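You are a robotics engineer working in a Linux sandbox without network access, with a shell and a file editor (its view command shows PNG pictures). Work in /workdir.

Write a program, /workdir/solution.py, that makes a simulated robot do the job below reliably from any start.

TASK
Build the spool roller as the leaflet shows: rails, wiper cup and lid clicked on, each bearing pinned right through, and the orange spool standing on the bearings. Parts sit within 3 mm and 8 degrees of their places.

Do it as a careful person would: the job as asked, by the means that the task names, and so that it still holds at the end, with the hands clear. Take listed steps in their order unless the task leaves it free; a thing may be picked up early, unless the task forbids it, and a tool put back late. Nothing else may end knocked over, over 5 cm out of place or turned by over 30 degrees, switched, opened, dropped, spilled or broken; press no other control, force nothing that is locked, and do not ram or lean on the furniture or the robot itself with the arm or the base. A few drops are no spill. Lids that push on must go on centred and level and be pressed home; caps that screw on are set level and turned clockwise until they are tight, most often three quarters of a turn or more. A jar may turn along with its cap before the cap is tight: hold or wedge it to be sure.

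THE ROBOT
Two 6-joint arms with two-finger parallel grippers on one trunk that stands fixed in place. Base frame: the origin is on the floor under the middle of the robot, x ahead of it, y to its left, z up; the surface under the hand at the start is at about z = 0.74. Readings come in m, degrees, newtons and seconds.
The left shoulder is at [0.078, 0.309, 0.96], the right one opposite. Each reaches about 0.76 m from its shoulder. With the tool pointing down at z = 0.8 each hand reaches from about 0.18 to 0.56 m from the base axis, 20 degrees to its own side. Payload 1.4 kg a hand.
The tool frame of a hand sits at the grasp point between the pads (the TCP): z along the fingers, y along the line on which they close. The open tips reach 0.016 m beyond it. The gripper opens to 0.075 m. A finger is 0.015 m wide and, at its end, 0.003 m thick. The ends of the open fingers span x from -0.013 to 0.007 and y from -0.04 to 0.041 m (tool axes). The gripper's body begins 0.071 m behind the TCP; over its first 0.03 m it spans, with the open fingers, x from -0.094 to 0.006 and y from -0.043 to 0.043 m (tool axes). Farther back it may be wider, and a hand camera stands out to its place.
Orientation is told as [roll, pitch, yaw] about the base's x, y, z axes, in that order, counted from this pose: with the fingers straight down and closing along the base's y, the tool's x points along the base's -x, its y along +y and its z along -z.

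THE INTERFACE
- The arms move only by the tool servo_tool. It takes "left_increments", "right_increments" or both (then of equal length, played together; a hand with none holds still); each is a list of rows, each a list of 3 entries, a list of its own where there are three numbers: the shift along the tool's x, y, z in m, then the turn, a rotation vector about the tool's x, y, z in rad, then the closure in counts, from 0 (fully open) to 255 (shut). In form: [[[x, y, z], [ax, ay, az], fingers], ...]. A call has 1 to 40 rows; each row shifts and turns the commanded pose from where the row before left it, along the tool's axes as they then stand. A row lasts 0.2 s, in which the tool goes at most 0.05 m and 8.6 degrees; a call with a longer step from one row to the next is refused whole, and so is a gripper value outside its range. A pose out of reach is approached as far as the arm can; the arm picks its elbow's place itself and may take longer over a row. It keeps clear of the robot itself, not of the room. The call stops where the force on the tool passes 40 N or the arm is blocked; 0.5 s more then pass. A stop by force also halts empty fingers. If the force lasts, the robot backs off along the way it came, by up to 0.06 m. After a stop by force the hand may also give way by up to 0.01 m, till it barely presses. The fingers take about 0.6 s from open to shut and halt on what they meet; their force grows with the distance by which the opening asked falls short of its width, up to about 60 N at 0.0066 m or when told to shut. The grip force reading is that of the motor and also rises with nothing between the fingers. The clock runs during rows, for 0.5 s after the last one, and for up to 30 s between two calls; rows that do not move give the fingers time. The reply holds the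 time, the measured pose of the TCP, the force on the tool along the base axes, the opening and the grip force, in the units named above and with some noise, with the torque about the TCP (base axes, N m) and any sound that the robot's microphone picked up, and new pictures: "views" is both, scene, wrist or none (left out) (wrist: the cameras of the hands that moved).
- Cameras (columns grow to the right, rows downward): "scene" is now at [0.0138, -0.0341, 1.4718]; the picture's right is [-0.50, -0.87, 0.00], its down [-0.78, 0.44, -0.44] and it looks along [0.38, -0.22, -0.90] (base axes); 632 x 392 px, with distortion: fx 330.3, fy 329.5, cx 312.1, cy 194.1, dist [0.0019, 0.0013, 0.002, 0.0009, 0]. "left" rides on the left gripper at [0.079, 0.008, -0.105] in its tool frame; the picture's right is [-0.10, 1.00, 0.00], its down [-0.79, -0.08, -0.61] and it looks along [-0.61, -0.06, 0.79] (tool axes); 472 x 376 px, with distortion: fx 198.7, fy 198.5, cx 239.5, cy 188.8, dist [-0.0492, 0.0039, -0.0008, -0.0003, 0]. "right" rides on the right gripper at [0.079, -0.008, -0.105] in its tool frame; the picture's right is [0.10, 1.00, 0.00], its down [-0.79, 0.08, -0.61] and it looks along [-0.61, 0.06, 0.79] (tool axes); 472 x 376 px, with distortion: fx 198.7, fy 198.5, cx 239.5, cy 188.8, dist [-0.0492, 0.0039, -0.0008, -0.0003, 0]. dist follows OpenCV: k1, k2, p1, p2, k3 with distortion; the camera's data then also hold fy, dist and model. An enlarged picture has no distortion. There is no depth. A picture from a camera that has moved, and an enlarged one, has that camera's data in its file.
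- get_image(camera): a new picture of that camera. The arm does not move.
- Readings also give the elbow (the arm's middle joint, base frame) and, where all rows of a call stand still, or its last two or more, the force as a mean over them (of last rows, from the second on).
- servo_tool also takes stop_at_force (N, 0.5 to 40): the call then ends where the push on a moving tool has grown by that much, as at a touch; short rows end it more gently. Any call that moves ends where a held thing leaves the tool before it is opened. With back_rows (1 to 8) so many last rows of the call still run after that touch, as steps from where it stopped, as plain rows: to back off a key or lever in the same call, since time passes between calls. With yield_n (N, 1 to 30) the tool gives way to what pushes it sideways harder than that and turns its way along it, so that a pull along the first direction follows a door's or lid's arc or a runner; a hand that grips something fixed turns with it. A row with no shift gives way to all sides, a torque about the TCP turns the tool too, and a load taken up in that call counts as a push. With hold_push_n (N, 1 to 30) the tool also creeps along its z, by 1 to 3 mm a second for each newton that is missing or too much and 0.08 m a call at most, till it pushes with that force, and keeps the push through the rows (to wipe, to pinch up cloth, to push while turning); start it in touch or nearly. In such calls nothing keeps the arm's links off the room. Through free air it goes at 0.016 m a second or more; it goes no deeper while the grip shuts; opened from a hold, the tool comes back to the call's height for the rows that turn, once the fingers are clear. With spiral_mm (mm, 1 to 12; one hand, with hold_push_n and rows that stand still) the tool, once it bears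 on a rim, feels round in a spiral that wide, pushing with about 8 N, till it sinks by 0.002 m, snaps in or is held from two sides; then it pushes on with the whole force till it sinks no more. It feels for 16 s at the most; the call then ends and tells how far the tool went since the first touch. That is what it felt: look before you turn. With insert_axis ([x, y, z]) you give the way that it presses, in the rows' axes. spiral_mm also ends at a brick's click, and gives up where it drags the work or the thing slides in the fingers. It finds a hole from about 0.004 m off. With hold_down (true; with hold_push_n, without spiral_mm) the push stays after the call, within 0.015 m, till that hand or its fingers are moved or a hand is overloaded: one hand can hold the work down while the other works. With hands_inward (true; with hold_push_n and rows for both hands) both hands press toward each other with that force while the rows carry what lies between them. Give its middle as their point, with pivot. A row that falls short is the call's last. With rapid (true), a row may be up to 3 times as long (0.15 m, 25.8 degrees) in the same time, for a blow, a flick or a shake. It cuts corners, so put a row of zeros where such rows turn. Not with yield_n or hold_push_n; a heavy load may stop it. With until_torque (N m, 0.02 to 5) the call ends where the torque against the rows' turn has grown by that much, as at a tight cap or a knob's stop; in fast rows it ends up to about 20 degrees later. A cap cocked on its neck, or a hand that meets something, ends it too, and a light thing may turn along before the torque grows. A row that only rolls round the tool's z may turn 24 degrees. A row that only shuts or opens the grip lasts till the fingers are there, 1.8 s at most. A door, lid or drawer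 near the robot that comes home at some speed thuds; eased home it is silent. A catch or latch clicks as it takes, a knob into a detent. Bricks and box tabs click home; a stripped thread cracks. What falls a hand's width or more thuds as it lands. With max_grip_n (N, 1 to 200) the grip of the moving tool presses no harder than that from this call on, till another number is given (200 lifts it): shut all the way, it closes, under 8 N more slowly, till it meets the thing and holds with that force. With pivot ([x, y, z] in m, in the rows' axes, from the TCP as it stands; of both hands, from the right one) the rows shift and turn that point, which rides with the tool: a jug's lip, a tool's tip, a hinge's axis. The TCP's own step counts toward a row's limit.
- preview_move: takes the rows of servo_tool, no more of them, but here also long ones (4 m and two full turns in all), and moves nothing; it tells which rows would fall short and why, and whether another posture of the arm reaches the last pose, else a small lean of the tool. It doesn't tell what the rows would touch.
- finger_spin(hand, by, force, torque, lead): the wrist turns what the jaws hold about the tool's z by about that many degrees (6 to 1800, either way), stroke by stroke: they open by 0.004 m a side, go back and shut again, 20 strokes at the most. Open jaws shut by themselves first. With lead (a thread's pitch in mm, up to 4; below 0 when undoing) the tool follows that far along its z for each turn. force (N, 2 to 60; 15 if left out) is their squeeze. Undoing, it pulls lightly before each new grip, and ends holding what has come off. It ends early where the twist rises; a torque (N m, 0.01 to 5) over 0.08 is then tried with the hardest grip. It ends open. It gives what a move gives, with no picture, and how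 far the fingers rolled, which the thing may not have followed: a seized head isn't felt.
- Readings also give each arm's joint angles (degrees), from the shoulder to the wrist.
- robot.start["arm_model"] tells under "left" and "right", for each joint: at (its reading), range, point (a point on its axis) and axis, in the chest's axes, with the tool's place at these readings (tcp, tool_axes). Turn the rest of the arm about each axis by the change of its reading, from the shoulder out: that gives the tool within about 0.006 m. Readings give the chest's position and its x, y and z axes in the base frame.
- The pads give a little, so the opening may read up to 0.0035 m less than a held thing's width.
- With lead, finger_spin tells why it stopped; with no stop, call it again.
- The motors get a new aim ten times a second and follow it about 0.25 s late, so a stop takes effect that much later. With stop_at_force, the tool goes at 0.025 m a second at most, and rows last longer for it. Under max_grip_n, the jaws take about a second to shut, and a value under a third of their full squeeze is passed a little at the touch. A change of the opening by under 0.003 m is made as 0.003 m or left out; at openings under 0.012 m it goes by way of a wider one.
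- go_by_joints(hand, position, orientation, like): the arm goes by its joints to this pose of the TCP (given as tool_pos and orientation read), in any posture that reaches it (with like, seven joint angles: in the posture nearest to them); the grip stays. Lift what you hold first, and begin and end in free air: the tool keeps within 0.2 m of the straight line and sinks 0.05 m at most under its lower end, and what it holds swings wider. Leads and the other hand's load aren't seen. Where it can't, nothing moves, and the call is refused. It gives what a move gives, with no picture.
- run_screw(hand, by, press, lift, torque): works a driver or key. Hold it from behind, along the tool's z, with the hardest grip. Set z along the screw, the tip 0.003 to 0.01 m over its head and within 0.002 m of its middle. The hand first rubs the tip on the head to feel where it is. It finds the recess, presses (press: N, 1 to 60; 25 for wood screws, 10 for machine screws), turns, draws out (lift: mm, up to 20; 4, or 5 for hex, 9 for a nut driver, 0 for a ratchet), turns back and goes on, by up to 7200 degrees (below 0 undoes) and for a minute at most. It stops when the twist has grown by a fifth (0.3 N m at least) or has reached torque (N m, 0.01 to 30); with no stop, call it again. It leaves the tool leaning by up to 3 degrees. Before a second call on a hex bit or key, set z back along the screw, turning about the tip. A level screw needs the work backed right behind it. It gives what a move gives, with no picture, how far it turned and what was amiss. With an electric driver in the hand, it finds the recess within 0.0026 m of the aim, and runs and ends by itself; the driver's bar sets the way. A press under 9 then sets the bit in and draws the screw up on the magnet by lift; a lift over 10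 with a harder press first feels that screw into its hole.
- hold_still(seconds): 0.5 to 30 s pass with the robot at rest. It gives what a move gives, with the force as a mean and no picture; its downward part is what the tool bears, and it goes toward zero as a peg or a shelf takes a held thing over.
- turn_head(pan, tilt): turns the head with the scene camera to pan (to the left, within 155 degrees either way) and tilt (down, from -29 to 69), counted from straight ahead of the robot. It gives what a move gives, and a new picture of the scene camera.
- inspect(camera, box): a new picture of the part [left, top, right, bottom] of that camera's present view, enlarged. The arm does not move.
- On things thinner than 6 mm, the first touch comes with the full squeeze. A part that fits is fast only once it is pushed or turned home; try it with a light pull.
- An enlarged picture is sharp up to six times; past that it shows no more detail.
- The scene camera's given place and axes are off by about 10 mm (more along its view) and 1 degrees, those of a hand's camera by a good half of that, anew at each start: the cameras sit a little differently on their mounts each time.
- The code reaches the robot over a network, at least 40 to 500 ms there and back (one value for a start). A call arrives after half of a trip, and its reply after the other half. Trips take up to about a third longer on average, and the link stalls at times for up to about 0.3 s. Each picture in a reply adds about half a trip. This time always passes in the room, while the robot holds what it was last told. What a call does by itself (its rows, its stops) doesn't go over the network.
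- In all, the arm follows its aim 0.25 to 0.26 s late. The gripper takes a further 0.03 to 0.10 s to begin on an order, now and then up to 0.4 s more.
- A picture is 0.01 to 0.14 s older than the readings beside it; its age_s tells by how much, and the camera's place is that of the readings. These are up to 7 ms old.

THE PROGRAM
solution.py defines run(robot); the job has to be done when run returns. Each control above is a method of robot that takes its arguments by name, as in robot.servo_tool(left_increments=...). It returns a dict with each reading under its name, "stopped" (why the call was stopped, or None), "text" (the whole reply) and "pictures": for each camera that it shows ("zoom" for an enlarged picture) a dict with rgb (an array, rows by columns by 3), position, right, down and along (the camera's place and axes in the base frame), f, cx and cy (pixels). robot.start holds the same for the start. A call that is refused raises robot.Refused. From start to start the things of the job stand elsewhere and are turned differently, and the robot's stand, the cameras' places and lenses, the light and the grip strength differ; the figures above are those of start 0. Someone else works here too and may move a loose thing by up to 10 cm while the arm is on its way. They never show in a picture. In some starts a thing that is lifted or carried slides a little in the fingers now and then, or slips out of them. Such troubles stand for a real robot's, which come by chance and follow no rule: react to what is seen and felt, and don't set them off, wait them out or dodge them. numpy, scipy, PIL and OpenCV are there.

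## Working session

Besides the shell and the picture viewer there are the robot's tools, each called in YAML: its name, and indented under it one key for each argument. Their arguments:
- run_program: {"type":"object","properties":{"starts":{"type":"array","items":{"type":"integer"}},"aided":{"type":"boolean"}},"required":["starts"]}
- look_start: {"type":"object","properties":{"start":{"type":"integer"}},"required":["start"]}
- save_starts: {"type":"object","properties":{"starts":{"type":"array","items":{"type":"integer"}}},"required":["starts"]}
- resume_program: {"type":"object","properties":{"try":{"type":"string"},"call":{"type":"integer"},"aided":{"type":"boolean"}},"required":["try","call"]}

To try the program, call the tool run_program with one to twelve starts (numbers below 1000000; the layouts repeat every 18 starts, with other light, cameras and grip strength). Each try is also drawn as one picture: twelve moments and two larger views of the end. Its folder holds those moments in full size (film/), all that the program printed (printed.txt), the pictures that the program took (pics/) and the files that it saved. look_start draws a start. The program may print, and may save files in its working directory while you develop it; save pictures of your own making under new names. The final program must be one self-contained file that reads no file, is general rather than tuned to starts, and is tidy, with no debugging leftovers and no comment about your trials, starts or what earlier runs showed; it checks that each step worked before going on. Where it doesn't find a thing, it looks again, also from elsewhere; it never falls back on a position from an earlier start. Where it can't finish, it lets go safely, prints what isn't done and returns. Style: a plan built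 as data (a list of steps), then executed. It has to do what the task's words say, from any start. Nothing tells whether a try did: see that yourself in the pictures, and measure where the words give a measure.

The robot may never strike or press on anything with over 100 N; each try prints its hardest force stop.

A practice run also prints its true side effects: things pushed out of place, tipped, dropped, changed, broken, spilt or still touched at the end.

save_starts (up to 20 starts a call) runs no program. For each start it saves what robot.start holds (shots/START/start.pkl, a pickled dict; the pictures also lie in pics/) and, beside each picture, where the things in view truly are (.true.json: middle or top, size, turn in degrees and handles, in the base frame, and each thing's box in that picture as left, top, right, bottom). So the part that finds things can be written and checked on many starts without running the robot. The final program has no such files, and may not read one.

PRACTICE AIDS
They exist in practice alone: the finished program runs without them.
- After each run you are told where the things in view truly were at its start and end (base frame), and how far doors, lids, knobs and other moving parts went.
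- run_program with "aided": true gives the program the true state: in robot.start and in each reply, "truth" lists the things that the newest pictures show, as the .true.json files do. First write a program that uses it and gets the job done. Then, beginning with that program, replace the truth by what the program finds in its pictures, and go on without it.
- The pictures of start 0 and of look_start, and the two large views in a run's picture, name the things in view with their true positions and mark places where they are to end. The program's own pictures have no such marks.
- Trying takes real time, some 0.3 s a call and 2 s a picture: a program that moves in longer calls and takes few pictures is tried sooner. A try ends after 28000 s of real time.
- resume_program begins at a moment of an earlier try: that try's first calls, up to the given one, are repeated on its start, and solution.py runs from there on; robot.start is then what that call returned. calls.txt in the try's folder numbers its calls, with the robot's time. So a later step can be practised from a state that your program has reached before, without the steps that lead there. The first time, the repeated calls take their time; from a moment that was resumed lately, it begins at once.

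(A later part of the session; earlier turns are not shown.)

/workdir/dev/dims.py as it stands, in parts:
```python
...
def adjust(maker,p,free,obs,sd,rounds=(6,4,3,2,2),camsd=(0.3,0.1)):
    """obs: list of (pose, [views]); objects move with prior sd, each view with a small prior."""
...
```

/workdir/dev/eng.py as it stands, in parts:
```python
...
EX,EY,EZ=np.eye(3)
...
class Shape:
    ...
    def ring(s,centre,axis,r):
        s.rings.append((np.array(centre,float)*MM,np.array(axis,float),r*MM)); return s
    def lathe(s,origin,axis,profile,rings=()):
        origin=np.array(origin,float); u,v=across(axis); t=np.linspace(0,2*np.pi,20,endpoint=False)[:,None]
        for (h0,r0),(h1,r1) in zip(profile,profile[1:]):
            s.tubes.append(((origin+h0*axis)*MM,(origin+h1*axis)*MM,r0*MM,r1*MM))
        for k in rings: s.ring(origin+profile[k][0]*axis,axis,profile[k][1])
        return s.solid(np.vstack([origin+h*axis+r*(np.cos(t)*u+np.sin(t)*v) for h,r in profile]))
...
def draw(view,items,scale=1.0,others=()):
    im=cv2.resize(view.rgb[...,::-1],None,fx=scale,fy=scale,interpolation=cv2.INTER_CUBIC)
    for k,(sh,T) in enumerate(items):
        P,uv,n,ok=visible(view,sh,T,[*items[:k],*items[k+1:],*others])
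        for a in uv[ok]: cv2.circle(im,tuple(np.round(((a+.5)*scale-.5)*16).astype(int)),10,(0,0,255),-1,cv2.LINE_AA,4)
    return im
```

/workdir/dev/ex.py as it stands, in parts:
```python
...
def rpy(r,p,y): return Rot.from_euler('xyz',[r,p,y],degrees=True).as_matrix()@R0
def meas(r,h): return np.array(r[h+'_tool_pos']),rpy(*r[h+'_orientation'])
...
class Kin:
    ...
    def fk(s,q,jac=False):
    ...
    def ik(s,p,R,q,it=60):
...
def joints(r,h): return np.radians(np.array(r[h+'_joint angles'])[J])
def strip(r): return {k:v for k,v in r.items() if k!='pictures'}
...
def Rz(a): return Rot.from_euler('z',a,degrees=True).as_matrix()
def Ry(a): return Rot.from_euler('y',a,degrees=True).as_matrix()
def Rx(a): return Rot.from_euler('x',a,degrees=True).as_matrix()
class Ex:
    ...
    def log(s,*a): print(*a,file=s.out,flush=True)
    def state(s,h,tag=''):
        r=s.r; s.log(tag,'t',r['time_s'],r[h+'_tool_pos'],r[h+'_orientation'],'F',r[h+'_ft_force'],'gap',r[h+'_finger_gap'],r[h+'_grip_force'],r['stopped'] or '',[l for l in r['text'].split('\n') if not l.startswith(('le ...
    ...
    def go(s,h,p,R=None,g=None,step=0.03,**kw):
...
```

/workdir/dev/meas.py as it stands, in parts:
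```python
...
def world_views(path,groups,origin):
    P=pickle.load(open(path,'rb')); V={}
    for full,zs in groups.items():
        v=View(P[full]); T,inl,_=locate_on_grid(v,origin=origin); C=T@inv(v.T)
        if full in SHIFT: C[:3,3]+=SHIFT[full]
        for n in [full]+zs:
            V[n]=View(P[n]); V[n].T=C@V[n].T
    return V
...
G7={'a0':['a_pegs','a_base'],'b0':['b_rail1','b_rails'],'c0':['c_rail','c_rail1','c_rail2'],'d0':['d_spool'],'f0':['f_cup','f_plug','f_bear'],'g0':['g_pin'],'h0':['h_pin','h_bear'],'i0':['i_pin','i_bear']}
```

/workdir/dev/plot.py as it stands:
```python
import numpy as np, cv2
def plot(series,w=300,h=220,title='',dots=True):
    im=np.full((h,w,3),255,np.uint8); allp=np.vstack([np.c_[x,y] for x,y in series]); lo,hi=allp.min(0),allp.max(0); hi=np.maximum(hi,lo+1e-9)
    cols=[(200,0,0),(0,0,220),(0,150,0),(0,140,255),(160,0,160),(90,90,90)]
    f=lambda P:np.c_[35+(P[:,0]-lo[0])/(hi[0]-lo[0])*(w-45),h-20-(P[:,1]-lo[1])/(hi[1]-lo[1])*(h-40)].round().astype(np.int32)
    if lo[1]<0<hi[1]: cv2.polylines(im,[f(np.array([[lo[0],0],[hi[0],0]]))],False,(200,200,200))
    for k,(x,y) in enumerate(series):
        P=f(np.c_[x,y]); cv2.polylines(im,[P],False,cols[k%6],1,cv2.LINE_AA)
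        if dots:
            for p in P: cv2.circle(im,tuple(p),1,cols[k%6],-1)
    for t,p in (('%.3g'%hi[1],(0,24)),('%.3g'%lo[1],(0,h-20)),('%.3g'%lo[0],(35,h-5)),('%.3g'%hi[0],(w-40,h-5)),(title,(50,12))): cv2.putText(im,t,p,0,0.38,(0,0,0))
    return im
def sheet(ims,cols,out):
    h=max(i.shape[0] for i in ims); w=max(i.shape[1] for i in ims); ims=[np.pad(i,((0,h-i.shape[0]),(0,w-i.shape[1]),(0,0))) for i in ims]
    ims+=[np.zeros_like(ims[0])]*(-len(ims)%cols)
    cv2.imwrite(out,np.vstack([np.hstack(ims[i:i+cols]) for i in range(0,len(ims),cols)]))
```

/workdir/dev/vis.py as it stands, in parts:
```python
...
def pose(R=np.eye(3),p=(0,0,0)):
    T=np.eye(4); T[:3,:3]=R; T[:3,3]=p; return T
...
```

View /workdir/v/a.png

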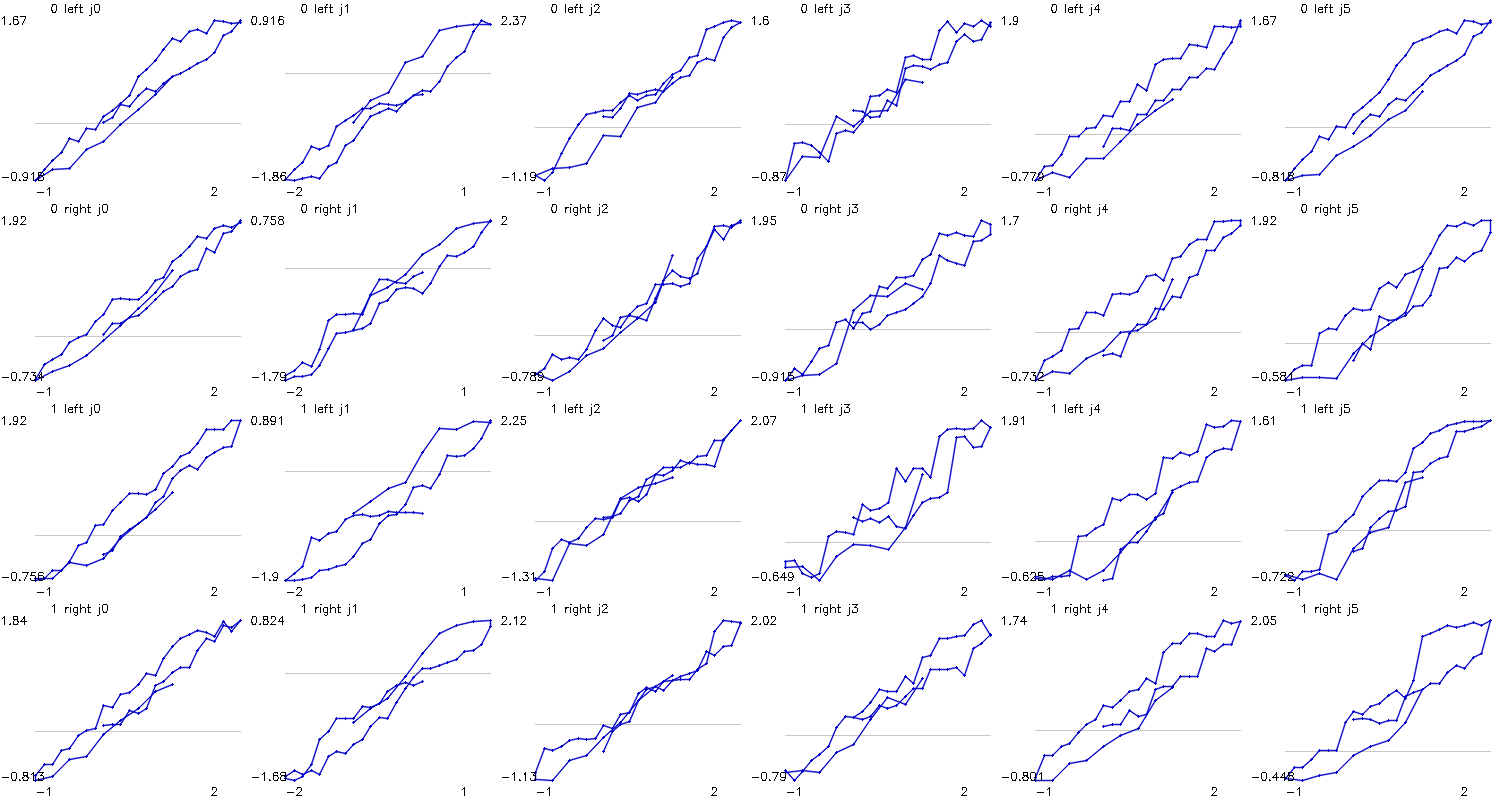

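```bash
cd /workdir; cat > t10.py <<'EOF'
exec(open('dev/ex.py').read());exec(open('dev/plot.py').read()); import pickle
L=pickle.load(open('runs/010_start14/L.pkl','rb')); ims=[]
S=pickle.load(open('shots/14/start.pkl','rb'))
for tag in (0,1):
  for h in ('left','right'):
    K=Kin(S['arm_model'][h])
    c=np.array([K.fk(l[1][h][0])[0] for l in L if l[0]==tag]); m=np.array([l[1][h][2][h+'_tool_pos'] for l in L if l[0]==tag])
    cq=np.degrees([l[1][h][0] for l in L if l[0]==tag]); jq=np.degrees([joints(l[1][h][2],h) for l in L if l[0]==tag]); mq=np.degrees([l[1][h][1] for l in L if l[0]==tag])
    n=np.arange(len(c))
    ims.append(plot([(n,(m-c)[:,i]*1000) for i in range(3)],w=375,h=220,title=f'{tag} {h} xyz err'))
    for j in range(3): ims.append(plot([(n,(jq-cq)[:,j]),(n,(mq-cq)[:,j])],w=375,h=220,title=f'{tag} {h} j{j}'))
sheet(ims,4,'v/a.png')
EOF
python3 t10.py
```

```text
(no output)
```

View /workdir/v/a.png

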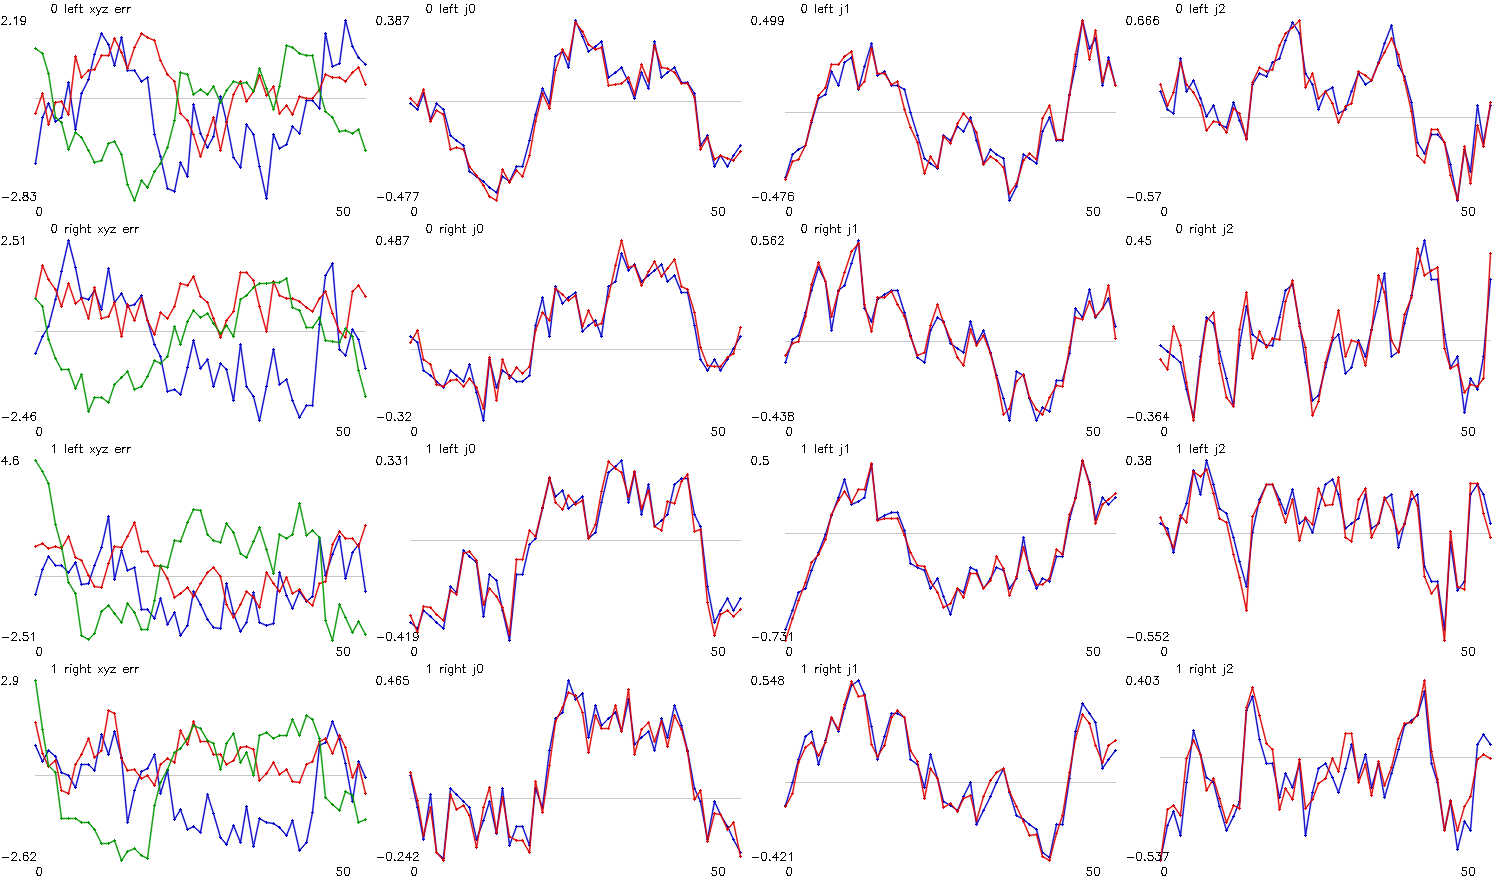

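```bash
cd /workdir; cat > t10.py <<'EOF'
exec(open('dev/ex.py').read());exec(open('dev/plot.py').read()); import pickle
L=pickle.load(open('runs/010_start14/L.pkl','rb')); ims=[]
S=pickle.load(open('shots/14/start.pkl','rb'))
for h in ('left','right'):
    K=Kin(S['arm_model'][h]); tau=[];e=[]
    for l in L:
        c,m,r=l[1][h]; Jm=K.fk(m,True)[2]; tau.append(Jm.T@np.r_[r[h+'_ft_force'],r[h+'_torque']]); e.append(np.degrees(m-c))
    tau=np.array(tau);e=np.array(e); tg=np.array([l[0] for l in L])
    for j in range(6): ims.append(plot([(e[tg==t,j],tau[tg==t,j]) for t in (0,1)],w=250,h=220,title=f'{h} j{j}'))
sheet(ims,6,'v/a.png')
for h in ('left','right'):
    m=S['arm_model'][h]
    for k in m: print(h,k,m[k])
print([ (pickle.load(open(f'shots/{i}/start.pkl','rb'))['chest position'],pickle.load(open(f'shots/{i}/start.pkl','rb'))['chest axes'][0]) for i in range(0,18,3)])
print(L[3][1]['left'][2]['text'])
EOF
python3 t10.py
```

```text
left at [4.92, 13.95, 0.0, 94.06, 71.98, 89.79, 4.93]
left range [[-148.0, 173.0], [-88.0, 118.0], [0.0, 0.0], [2.0, 175.0], [-88.0, 88.0], [2.0, 178.0], [-118.0, 118.0]]
left point [[0.06, 0.3, -0.0409], [0.0799, 0.2983, 0.0], [0.0799, 0.2983, 0.0], [0.1433, 0.2928, 0.2562], [0.394, 0.2712, 0.2375], [0.4333, 0.2678, 0.1635], [0.394, 0.2711, 0.1282]]
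left axis [[0.0, 0.0, -1.0], [0.0858, 0.9963, 0.0], [0.0, 0.0, 0.0], [0.0858, 0.9963, 0.0], [0.0858, 0.9963, 0.0], [0.9963, -0.0858, 0.0], [0.0003, 0.0037, 1.0]]
left slides [False, False, False, False, False, False, False]
left tcp [0.3499, 0.2706, -0.0028]
left tool_axes [[-1.0, -0.0001, 0.0003], [-0.0001, 1.0, -0.0037], [-0.0003, -0.0037, -1.0]]
right at [-20.26, 6.27, 0.0, 104.11, 69.62, 90.6, -20.1]
right range [[-148.0, 173.0], [-88.0, 118.0], [0.0, 0.0], [2.0, 175.0], [-88.0, 88.0], [2.0, 178.0], [-118.0, 118.0]]
right point [[0.06, -0.3, -0.0409], [0.0788, -0.3069, 0.0], [0.0788, -0.3069, 0.0], [0.1058, -0.3169, 0.2624], [0.3409, -0.4036, 0.2334], [0.3779, -0.4173, 0.1594], [0.3407, -0.404, 0.1241]]
right axis [[0.0, 0.0, 1.0], [0.3462, 0.9382, 0.0], [0.0, 0.0, 0.0], [0.3462, 0.9382, 0.0], [0.3462, 0.9382, 0.0], [-0.9382, 0.3462, 0.0], [-0.0036, -0.0098, -0.9999]]
right slides [False, False, False, False, False, False, False]
right tcp [0.2963, -0.4052, -0.0068]
right tool_axes [[-1.0, 0.0027, 0.0036], [0.0027, 0.9999, -0.0098], [-0.0036, -0.0098, -0.9999]]
[([0.0001, -0.0002, 0.96], [1.0, -0.0004, 0.0]), ([-0.0, -0.0, 0.96], [1.0, -0.0004, 0.0]), ([0.0, 0.0001, 0.9602], [1.0, -0.0004, 0.0]), ([-0.0001, -0.0, 0.96], [1.0, -0.0004, 0.0]), ([-0.0, -0.0002, 0.9602], [1.0, -0.0004, 0.0]), ([0.0003, 0.0002, 0.9601], [1.0, -0.0004, 0.0])]
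time_s: 7.0
left_tool_pos: [0.3961, 0.2489, 0.9205]
left_orientation: [0.1, 0.3, -0.1]
left_ft_force: [5.0, -0.3, 1.1]
left_torque: [-0.06, 0.03, -0.02]
left_finger_gap: 0.075
left_grip_force: 0.2
left_joint angles: [7.7, 25.9, 0.0, 86.3, 68.1, 90.0, 7.6]
left_elbow: [0.194, 0.282, 1.1969]
right_tool_pos: [0.3974, -0.1486, 0.9399]
right_orientation: [0.0, -9.8, -0.1]
right_ft_force: [2.3, 0.4, -0.1]
right_torque: [0.04, 0.03, 0.03]
right_finger_gap: 0.075
right_grip_force: 0.1
right_joint angles: [23.2, 22.4, 0.0, 85.8, 62.8, 93.8, 23.0]
right_elbow: [0.1711, -0.2518, 1.2039]
left joints allow a turn about the tool's z of: [130.0, -110.0]
right joints allow a turn about the tool's z of: [90.0, -150.0]
chest position: [-0.0, 0.0001, 0.96]
chest axes: [[1.0, 0.0, 0.0], [0.0, 1.0, 0.0], [0.0, 0.0, 1.0]]
head pan, tilt: [-6.0, 61.4]
```

View /workdir/v/a.png

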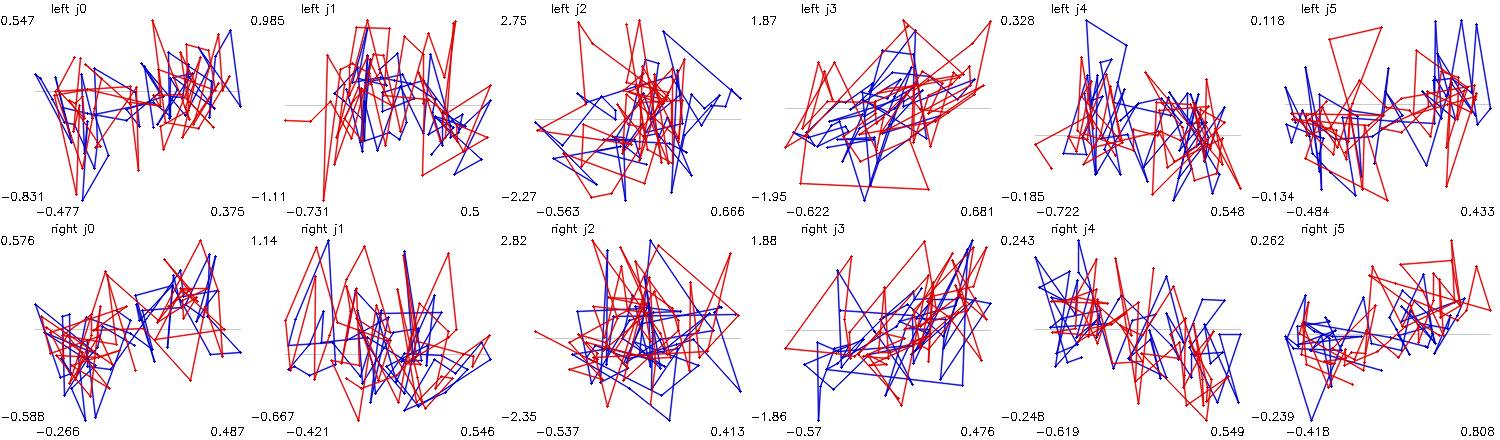

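```bash
cd /workdir; cat dev/ex.py > solution.py; cat >> solution.py <<'EOF'
def run(robot):
    E=Ex(robot); L=[]; h='left'
    def rec(tag):
        q=E.K[h].ik(*meas(E.r,h),joints(E.r,h))[0]; L.append((tag,E.K[h].ik(*E.cmd[h],q)[0],q,strip(E.r))); E.state(h,tag+' cmd %s'%E.cmd[h][0].round(4))
    def still():
        E.r=robot.servo_tool(**{h+'_increments':[[[0,0,0],[0,0,0],E.g[h]]]*3})
    E.go('right',[0.28,-0.42,0.96],rpy(0,0,0))
    for tag,R in (('a',rpy(0,-8,-30)),('b',rpy(0,-14,0)),('c',Rz(-35)@rpy(0,-14,-60))):
        E.go(h,[0.395,0.04,0.83],R,g=255)
        for z in np.arange(0.785,0.735,-0.003):
            E.go(h,[0.395,0.04,z]); still(); rec(tag)
            if abs(E.r[h+'_mean force'][2])>30 or E.r['stopped']: break
        E.go(h,[0.395,0.04,0.83]); rec('up')
    E.go(h,[0.395,0.04,0.80],rpy(0,-14,0))
    E.go(h,[0.395,0.04,0.74],step=0.003,stop_at_force=10); rec('stop'); E.log(E.r['text'])
    still(); rec('still')
    E.r=robot.servo_tool(left_increments=[[[0,0,0],[0,0,0],255]]*10,hold_push_n=20); rec('hold'); E.log(E.r['text'])
    still(); rec('still')
    E.r=robot.servo_tool(left_increments=[[[0,0,-0.03],[0,0,0],255]]); rec('back')
    E.cmd[h]=meas(E.r,h)
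    E.go(h,[0.39,0.10,0.83]); E.go(h,[0.39,0.10,0.763]); rec('side')
    for y in np.arange(0.09,0.055,-0.003):
        E.go(h,[0.39,y,0.763]); still(); rec('s')
    E.go(h,[0.39,0.10,0.763]); E.go(h,[0.39,0.10,0.85])
    pickle.dump(L,open('L.pkl','wb'))
EOF
```

```text
(no output)
```

run_program:
  starts: [14]
  aided: true

```text
start 14: the program ran to its end; ended at 157 s after 143 calls; force stops 0; side effects: none; picture: runs/011_start14/film.png
truly, at the start (base frame, m): ball bearing middle [0.335, 0.19, 0.758], turned 0.0 degrees; white axle pin middle [0.353, 0.26, 0.759], turned 0.0 degrees; ball bearing middle [0.399, 0.19, 0.758], turned 0.0 degrees; white axle pin middle [0.401, 0.26, 0.759], turned 180.0 degrees; ball bearing middle [0.463, 0.19, 0.758], turned 0.0 degrees; white axle pin middle [0.449, 0.26, 0.759], turned 180.0 degrees; ball bearing middle [0.527, 0.19, 0.758], turned 0.0 degrees; white axle pin middle [0.497, 0.26, 0.759], turned 0.0 degrees; yellow felt plug middle [0.333, 0.131, 0.753], turned 61.0 degrees; orange filament spool middle [0.445, -0.2, 0.816], turned -85.0 degrees; blue rail middle [0.45, -0.033, 0.758], turned -84.0 degrees; blue rail middle [0.444, -0.102, 0.758], turned -99.0 degrees; green wiper cup middle [0.279, 0.158, 0.754], turned 68.0 degrees; green wiper lid middle [0.325, -0.082, 0.752], turned -90.0 degrees; blue whistle middle [0.357, 0.513, 0.748], turned -10.0 degrees; roller base middle [0.432, 0.04, 0.75], turned -90.0 degrees
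truly, at the end (base frame, m): ball bearing middle [0.335, 0.19, 0.758], turned 0.0 degrees; white axle pin middle [0.353, 0.26, 0.759], turned 0.0 degrees; ball bearing middle [0.399, 0.19, 0.758], turned 0.0 degrees; white axle pin middle [0.401, 0.26, 0.759], turned 180.0 degrees; ball bearing middle [0.463, 0.19, 0.758], turned 0.0 degrees; white axle pin middle [0.449, 0.26, 0.759], turned 180.0 degrees; ball bearing middle [0.527, 0.19, 0.758], turned 0.0 degrees; white axle pin middle [0.497, 0.26, 0.759], turned 0.0 degrees; yellow felt plug middle [0.333, 0.131, 0.753], turned 61.0 degrees; orange filament spool middle [0.445, -0.2, 0.816], turned -85.0 degrees; blue rail middle [0.396, -0.046, 0.758], turned -83.0 degrees; blue rail middle [0.444, -0.102, 0.758], turned -99.0 degrees; green wiper cup middle [0.279, 0.158, 0.754], turned 68.0 degrees; green wiper lid middle [0.325, -0.082, 0.752], turned -90.0 degrees; roller base middle [0.432, 0.04, 0.75], turned -90.0 degrees; leaflet middle [0.693, 0.094, 0.873], turned -95.0 degrees
```

```bash
cd /workdir; grep -v "^left_\|^right_\|^chest\|^head\|^time_s\|joints allow" runs/011_start14/log.txt | cut -c1-200 | sed 's/gap.*//' | awk 'NR<16 || NR>38'
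```

```text
a cmd [0.395 0.04  0.785] t 5.4 [0.3961, 0.0389, 0.7881] [-0.3, -8.2, -29.9] F [-0.3, -0.6, 1.3] 
a cmd [0.395 0.04  0.782] t 7.3 [0.3959, 0.039, 0.7857] [-0.3, -8.2, -29.9] F [1.3, -0.3, 1.0] 
a cmd [0.395 0.04  0.779] t 9.3 [0.3961, 0.0387, 0.7825] [-0.3, -8.2, -29.9] F [-0.5, -0.3, 1.6] 
a cmd [0.395 0.04  0.776] t 11.3 [0.3957, 0.0381, 0.7797] [-0.3, -8.3, -30.0] F [0.6, 0.0, 0.2] 
a cmd [0.395 0.04  0.773] t 13.3 [0.3961, 0.0381, 0.7768] [-0.3, -8.2, -30.0] F [0.4, 0.5, 1.0] 
a cmd [0.395 0.04  0.77 ] t 15.4 [0.3953, 0.0387, 0.7728] [-0.2, -8.2, -29.9] F [0.5, 0.0, 0.3] 
a cmd [0.395 0.04  0.767] t 17.4 [0.3947, 0.0391, 0.7699] [-0.2, -8.1, -30.0] F [-1.3, -0.4, 0.8] 
a cmd [0.395 0.04  0.764] t 19.4 [0.395, 0.0386, 0.7692] [-0.2, -8.3, -30.0] F [-0.7, 1.0, 2.1] 
a cmd [0.395 0.04  0.761] t 21.4 [0.3957, 0.0394, 0.769] [-0.2, -8.3, -29.9] F [-1.4, 0.2, 3.9] 
a cmd [0.395 0.04  0.758] t 23.4 [0.3956, 0.0393, 0.7689] [-0.2, -8.3, -29.9] F [-1.5, 1.4, 5.1] 
a cmd [0.395 0.04  0.755] t 25.4 [0.3955, 0.039, 0.7688] [-0.2, -8.3, -29.9] F [-2.0, 1.3, 5.5] 
a cmd [0.395 0.04  0.752] t 27.4 [0.3955, 0.0389, 0.7687] [-0.2, -8.3, -30.0] F [-1.5, 0.8, 7.4] 
a cmd [0.395 0.04  0.749] t 29.4 [0.3958, 0.0394, 0.7685] [-0.2, -8.2, -29.9] F [-2.0, 2.9, 9.8] 
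a cmd [0.395 0.04  0.746] t 31.4 [0.3958, 0.0394, 0.7683] [-0.2, -8.2, -29.9] F [-1.3, 0.7, 10.2] 
a cmd [0.395 0.04  0.743] t 33.4 [0.3955, 0.0393, 0.7682] [-0.2, -8.2, -29.9] F [-3.2, 2.8, 11.7] 
c cmd [0.395 0.04  0.779] t 85.3 [0.3967, 0.0401, 0.7813] [0.1, -13.8, -94.7] F [1.0, -0.5, 0.0] 
c cmd [0.395 0.04  0.776] t 87.3 [0.3973, 0.0396, 0.7801] [0.3, -13.9, -94.7] F [0.1, 0.1, 0.8] 
c cmd [0.395 0.04  0.773] t 89.3 [0.3974, 0.0399, 0.7768] [0.2, -13.9, -94.7] F [-0.4, 0.1, 0.5] 
c cmd [0.395 0.04  0.77 ] t 91.3 [0.3973, 0.0395, 0.7746] [0.3, -13.9, -94.7] F [-0.5, -0.4, 0.5] 
c cmd [0.395 0.04  0.767] t 93.4 [0.3965, 0.0401, 0.7702] [0.2, -13.9, -94.7] F [0.4, -0.3, 0.6] 
c cmd [0.395 0.04  0.764] t 95.4 [0.396, 0.0404, 0.7689] [0.1, -13.8, -94.7] F [-0.7, -0.2, 0.9] 
c cmd [0.395 0.04  0.761] t 97.4 [0.3962, 0.0406, 0.7687] [0.1, -13.8, -94.6] F [-1.5, 1.3, 3.6] 
c cmd [0.395 0.04  0.758] t 99.3 [0.3959, 0.0402, 0.7686] [0.0, -13.8, -94.7] F [-2.0, 1.7, 4.4] 
c cmd [0.395 0.04  0.755] t 101.4 [0.3961, 0.0404, 0.7684] [0.0, -13.7, -94.6] F [-4.0, 2.3, 6.4] 
c cmd [0.395 0.04  0.752] t 103.3 [0.396, 0.0404, 0.7683] [0.0, -13.7, -94.6] F [-2.9, 1.6, 7.7] 
c cmd [0.395 0.04  0.749] t 105.3 [0.3963, 0.0405, 0.768] [0.0, -13.7, -94.5] F [-2.4, 2.2, 9.8] 
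c cmd [0.395 0.04  0.746] t 107.3 [0.3962, 0.0403, 0.7679] [0.0, -13.7, -94.5] F [-1.9, 1.7, 10.4] 
c cmd [0.395 0.04  0.743] t 109.3 [0.396, 0.0401, 0.7677] [0.0, -13.7, -94.5] F [-3.5, 3.3, 11.5] 
c cmd [0.395 0.04  0.74 ] t 111.3 [0.3963, 0.0403, 0.7676] [0.0, -13.7, -94.4] F [-5.0, 5.1, 13.8] 
c cmd [0.395 0.04  0.737] t 113.3 [0.3962, 0.0406, 0.7675] [0.0, -13.7, -94.4] F [-4.5, 3.5, 14.9] 
up cmd [0.395 0.04  0.83 ] t 114.7 [0.3954, 0.0402, 0.8259] [-0.3, -13.5, -94.5] F [-1.4, 1.3, -1.6] 
SHORT t 122.1 [0.3953, 0.0383, 0.7692] [-0.5, -14.1, 0.0] F [1.0, -1.5, 1.5] 
stop cmd [0.395 0.04  0.74 ] t 122.1 [0.3953, 0.0383, 0.7692] [-0.5, -14.1, 0.0] F [1.0, -1.5, 1.5] 
stopped in row 18 (left hand): the force on the tool changed by as much as was asked; the commanded pose now lies on the row's line, as far along as the tool got
still cmd [0.395 0.04  0.74 ] t 123.3 [0.3953, 0.0383, 0.7692] [-0.4, -14.2, 0.0] F [1.2, -1.0, -0.3] 
hold cmd [0.395 0.04  0.74 ] t 125.9 [0.3963, 0.0384, 0.7672] [0.1, -12.9, -1.2] F [-8.2, 3.5, 18.0] 
still cmd [0.395 0.04  0.74 ] t 127.1 [0.3963, 0.0384, 0.7672] [0.0, -12.9, -1.2] F [-7.3, 3.2, 17.6] 
back cmd [0.395 0.04  0.74 ] t 127.9 [0.3962, 0.0385, 0.7687] [-0.2, -13.1, -0.8] F [-0.7, 0.2, 5.0] 
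side cmd [0.39  0.1   0.763] t 130.3 [0.3899, 0.1002, 0.7562] [0.0, -14.2, -0.1] F [-5.2, 2.2, 4.3] 
s cmd [0.39  0.09  0.763] t 132.3 [0.3892, 0.0968, 0.7565] [0.5, -13.9, -0.2] F [-1.8, 1.9, 1.7] 
s cmd [0.39  0.087 0.763] t 134.3 [0.3905, 0.0944, 0.7565] [0.7, -13.9, -0.3] F [-2.1, 3.2, 0.9] 
s cmd [0.39  0.084 0.763] t 136.3 [0.3897, 0.0898, 0.756] [0.9, -14.1, -0.4] F [-2.6, 3.8, 3.1] 
s cmd [0.39  0.081 0.763] t 138.3 [0.3897, 0.0873, 0.7568] [0.8, -14.1, -0.3] F [-1.5, 2.0, 1.6] 
s cmd [0.39  0.078 0.763] t 140.3 [0.3897, 0.0863, 0.7563] [1.0, -13.9, -0.2] F [-2.1, 3.2, 2.1] 
s cmd [0.39  0.075 0.763] t 142.3 [0.39, 0.0835, 0.7565] [1.2, -13.9, -0.2] F [-1.4, 2.7, 1.7] 
s cmd [0.39  0.072 0.763] t 144.3 [0.3898, 0.0795, 0.7572] [1.2, -14.1, -0.3] F [-1.2, 2.3, 1.3] 
s cmd [0.39  0.069 0.763] t 146.3 [0.3898, 0.0793, 0.7572] [1.5, -13.8, -0.3] F [-1.5, 3.4, 3.2] 
s cmd [0.39  0.066 0.763] t 148.3 [0.3897, 0.079, 0.7573] [2.1, -13.6, -0.5] F [-1.7, 5.5, 2.3] 
s cmd [0.39  0.063 0.763] t 150.3 [0.3897, 0.0786, 0.7571] [2.3, -13.7, -0.4] F [-2.9, 5.1, 2.0] 
s cmd [0.39  0.06  0.763] t 152.3 [0.3896, 0.0783, 0.7572] [2.9, -13.7, -0.5] F [-0.7, 5.5, 2.2] 
s cmd [0.39  0.057 0.763] t 154.3 [0.3895, 0.078, 0.7573] [3.7, -13.5, -0.6] F [-1.1, 5.0, 3.0] 
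```

```bash
cd /workdir; cat > t10.py <<'EOF'
exec(open('dev/ex.py').read());exec(open('dev/plot.py').read()); import pickle
L=pickle.load(open('runs/011_start14/L.pkl','rb')); ims=[]
S=pickle.load(open('shots/14/start.pkl','rb')); h='left'
K=Kin(S['arm_model'][h]); tau=[];e=[];tg=[]
for tag,c,m,r in L:
    if tag not in 'abcs' or h+'_mean force' not in r: continue
    Jm=K.fk(m,True)[2]; tau.append(Jm.T@np.r_[r[h+'_mean force'],r[h+'_torque']]); e.append((m-c)); tg.append(tag)
tau=np.array(tau);e=np.array(e); tg=np.array(tg)
for j in range(6):
    ims.append(plot([(np.degrees(e[tg==t,j]),tau[tg==t,j]) for t in 'abcs'],w=250,h=220,title=f'{h} j{j}'))
    k=tg!='s'; print(j,np.polyfit(e[k,j],tau[k,j],1),np.polyfit(e[~k,j],tau[~k,j],1))
sheet(ims,6,'v/a.png')
EOF
python3 t10.py; grep -A1 -B1 "hold_push\|push" runs/011_start14/log.txt | cut -c1-400 | tail -8
```

```text
0 [-38.2434  -0.0624] [71.3011 -0.0731]
1 [80.6346  0.0576] [20.5552 -0.1563]
2 [59.2438  0.11  ] [7.5129 0.713 ]
3 [12.9247 -0.0153] [7.3668 1.0082]
4 [7.4349 0.0155] [10.0152 -0.0643]
5 [9.6741 0.0024] [ 8.7586 -0.1678]
```

View /workdir/v/a.png

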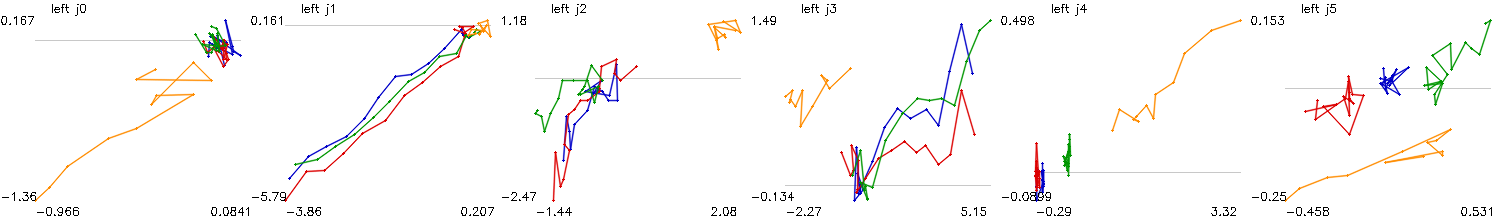

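```bash
cd /workdir
cat > t11.py <<'EOF'
exec(open('dev/dims.py').read())
SHIFT={}
G7['d0']=['d_spool','e_lid']
V=world_views('runs/007_start14/pics.pkl',{k:G7[k] for k in ('d0','b0','c0','a0','f0','g0','h0','i0')},(0,0.01))
def lid_shape(p):
    s=Shape().lathe((0,0,0),EZ,[(0,p['R']),(p['h'],p['R'])],(0,1))
    return s.lathe((0,0,0),EZ,[(p['h'],p['r']),(p['H'],p['r'])],(1,))
pp=dict(R=14.75,h=20,H=24,r=3)
q,sh,out=adjust(lid_shape,pp,list(pp),[(pose(np.eye(3),(0.3253,-0.082,0.74)),[V[n] for n in('e_lid','d0','b0','c0')])],(3,3,.01,.01,.01,.01),rounds=(14,10,6,4,3,2,2))
ims=[draw(v,[(sh,T)]) for v,T in out[:1]]
def spool_shape(p):
    s=Shape()
    for sg in (-1,1):
        s.lathe((0,0,0),EY*sg,[(p['w']-p['t'],p['R']),(p['w'],p['R'])],(0,1)).ring((0,sg*p['w'],0),EY,p['rl']).ring((0,sg*p['w'],0),EY,p['rh'])
    return s.lathe((0,0,0),EY,[(-p['w']+p['t'],p['rf']),(p['w']-p['t'],p['rf'])],(0,1))
pp=dict(R=70,w=22,t=3,rl=62,rh=26,rf=58)
q,sh,out=adjust(spool_shape,pp,list(pp),[(pose(Rz(5),(0.445,-0.2,0.816)),[V[n] for n in('d_spool','d0')])],(3,3,1,.01,.01,2),rounds=(14,10,6,4,3,2,2))
ims+=[draw(v,[(sh,T)]) for v,T in out[:1]]
ims.append(cv2.imread('runs/004_start14/spool.png')); ims.append(cv2.imread('runs/004_start14/racks.png')); ims.append(cv2.imread('runs/007_start14/g_pin.png')); ims.append(cv2.imread('runs/007_start14/i_pin.png'))
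sheet(ims,3,'v/a.png')
EOF
python3 t11.py
```

```text
Traceback (most recent call last):
  File "/workdir/t11.py", line 9, in <module>
    q,sh,out=adjust(lid_shape,pp,list(pp),[(pose(np.eye(3),(0.3253,-0.082,0.74)),[V[n] for n in('e_lid','d0','b0','c0')])],(3,3,.01,.01,.01,.01),rounds=(14,10,6,4,3,2,2))
             ~~~~~~^^^^^^^^^^^^^^^^^^^^^^^^^^^^^^^^^^^^^^^^^^^^^^^^^^^^^^^^^^^^^^^^^^^^^^^^^^^^^^^^^^^^^^^^^^^^^^^^^^^^^^^^^^^^^^^^^^^^^^^^^^^^^^^^^^^^^^^^^^^^^^^^^^^^^^^
  File "<string>", line 41, in adjust
  File "<string>", line 69, in find_edges
  File "<string>", line 69, in <genexpr>
  File "<string>", line 64, in sample
cv2.error: OpenCV(4.12.0) /io/opencv/modules/imgproc/src/imgwarp.cpp:1703: error: (-215:Assertion failed) !_map1.empty() in function 'remap'
```

View /workdir/v/a.png

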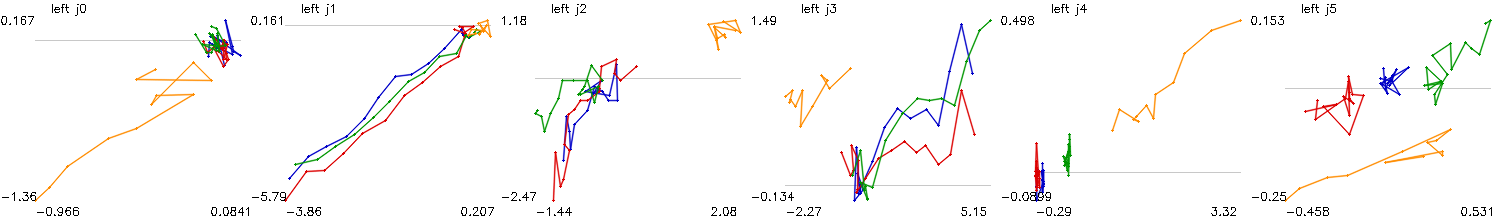

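```bash
cd /workdir; sed -i "s/('e_lid','d0','b0','c0')/('e_lid','d0')/" t11.py; python3 t11.py 2>&1 | tail -5 | cut -c1-300
```

```text
{'R': '14.31(0.10)', 'h': '19.40(0.45)', 'H': '24.31(0.98)', 'r': '2.66(0.11)'}
poses [[-0.14, -0.48, -0.0, 0.0, 0.0, -0.0]]
{'R': '69.59(0.37)', 'w': '21.76(0.21)', 't': '2.96(0.25)', 'rl': '62.00(0.33)', 'rh': '28.48(0.19)', 'rf': '52.37(0.35)'}
poses [[0.2, 1.36, -0.33, 0.0, 0.0, -4.93]]
```

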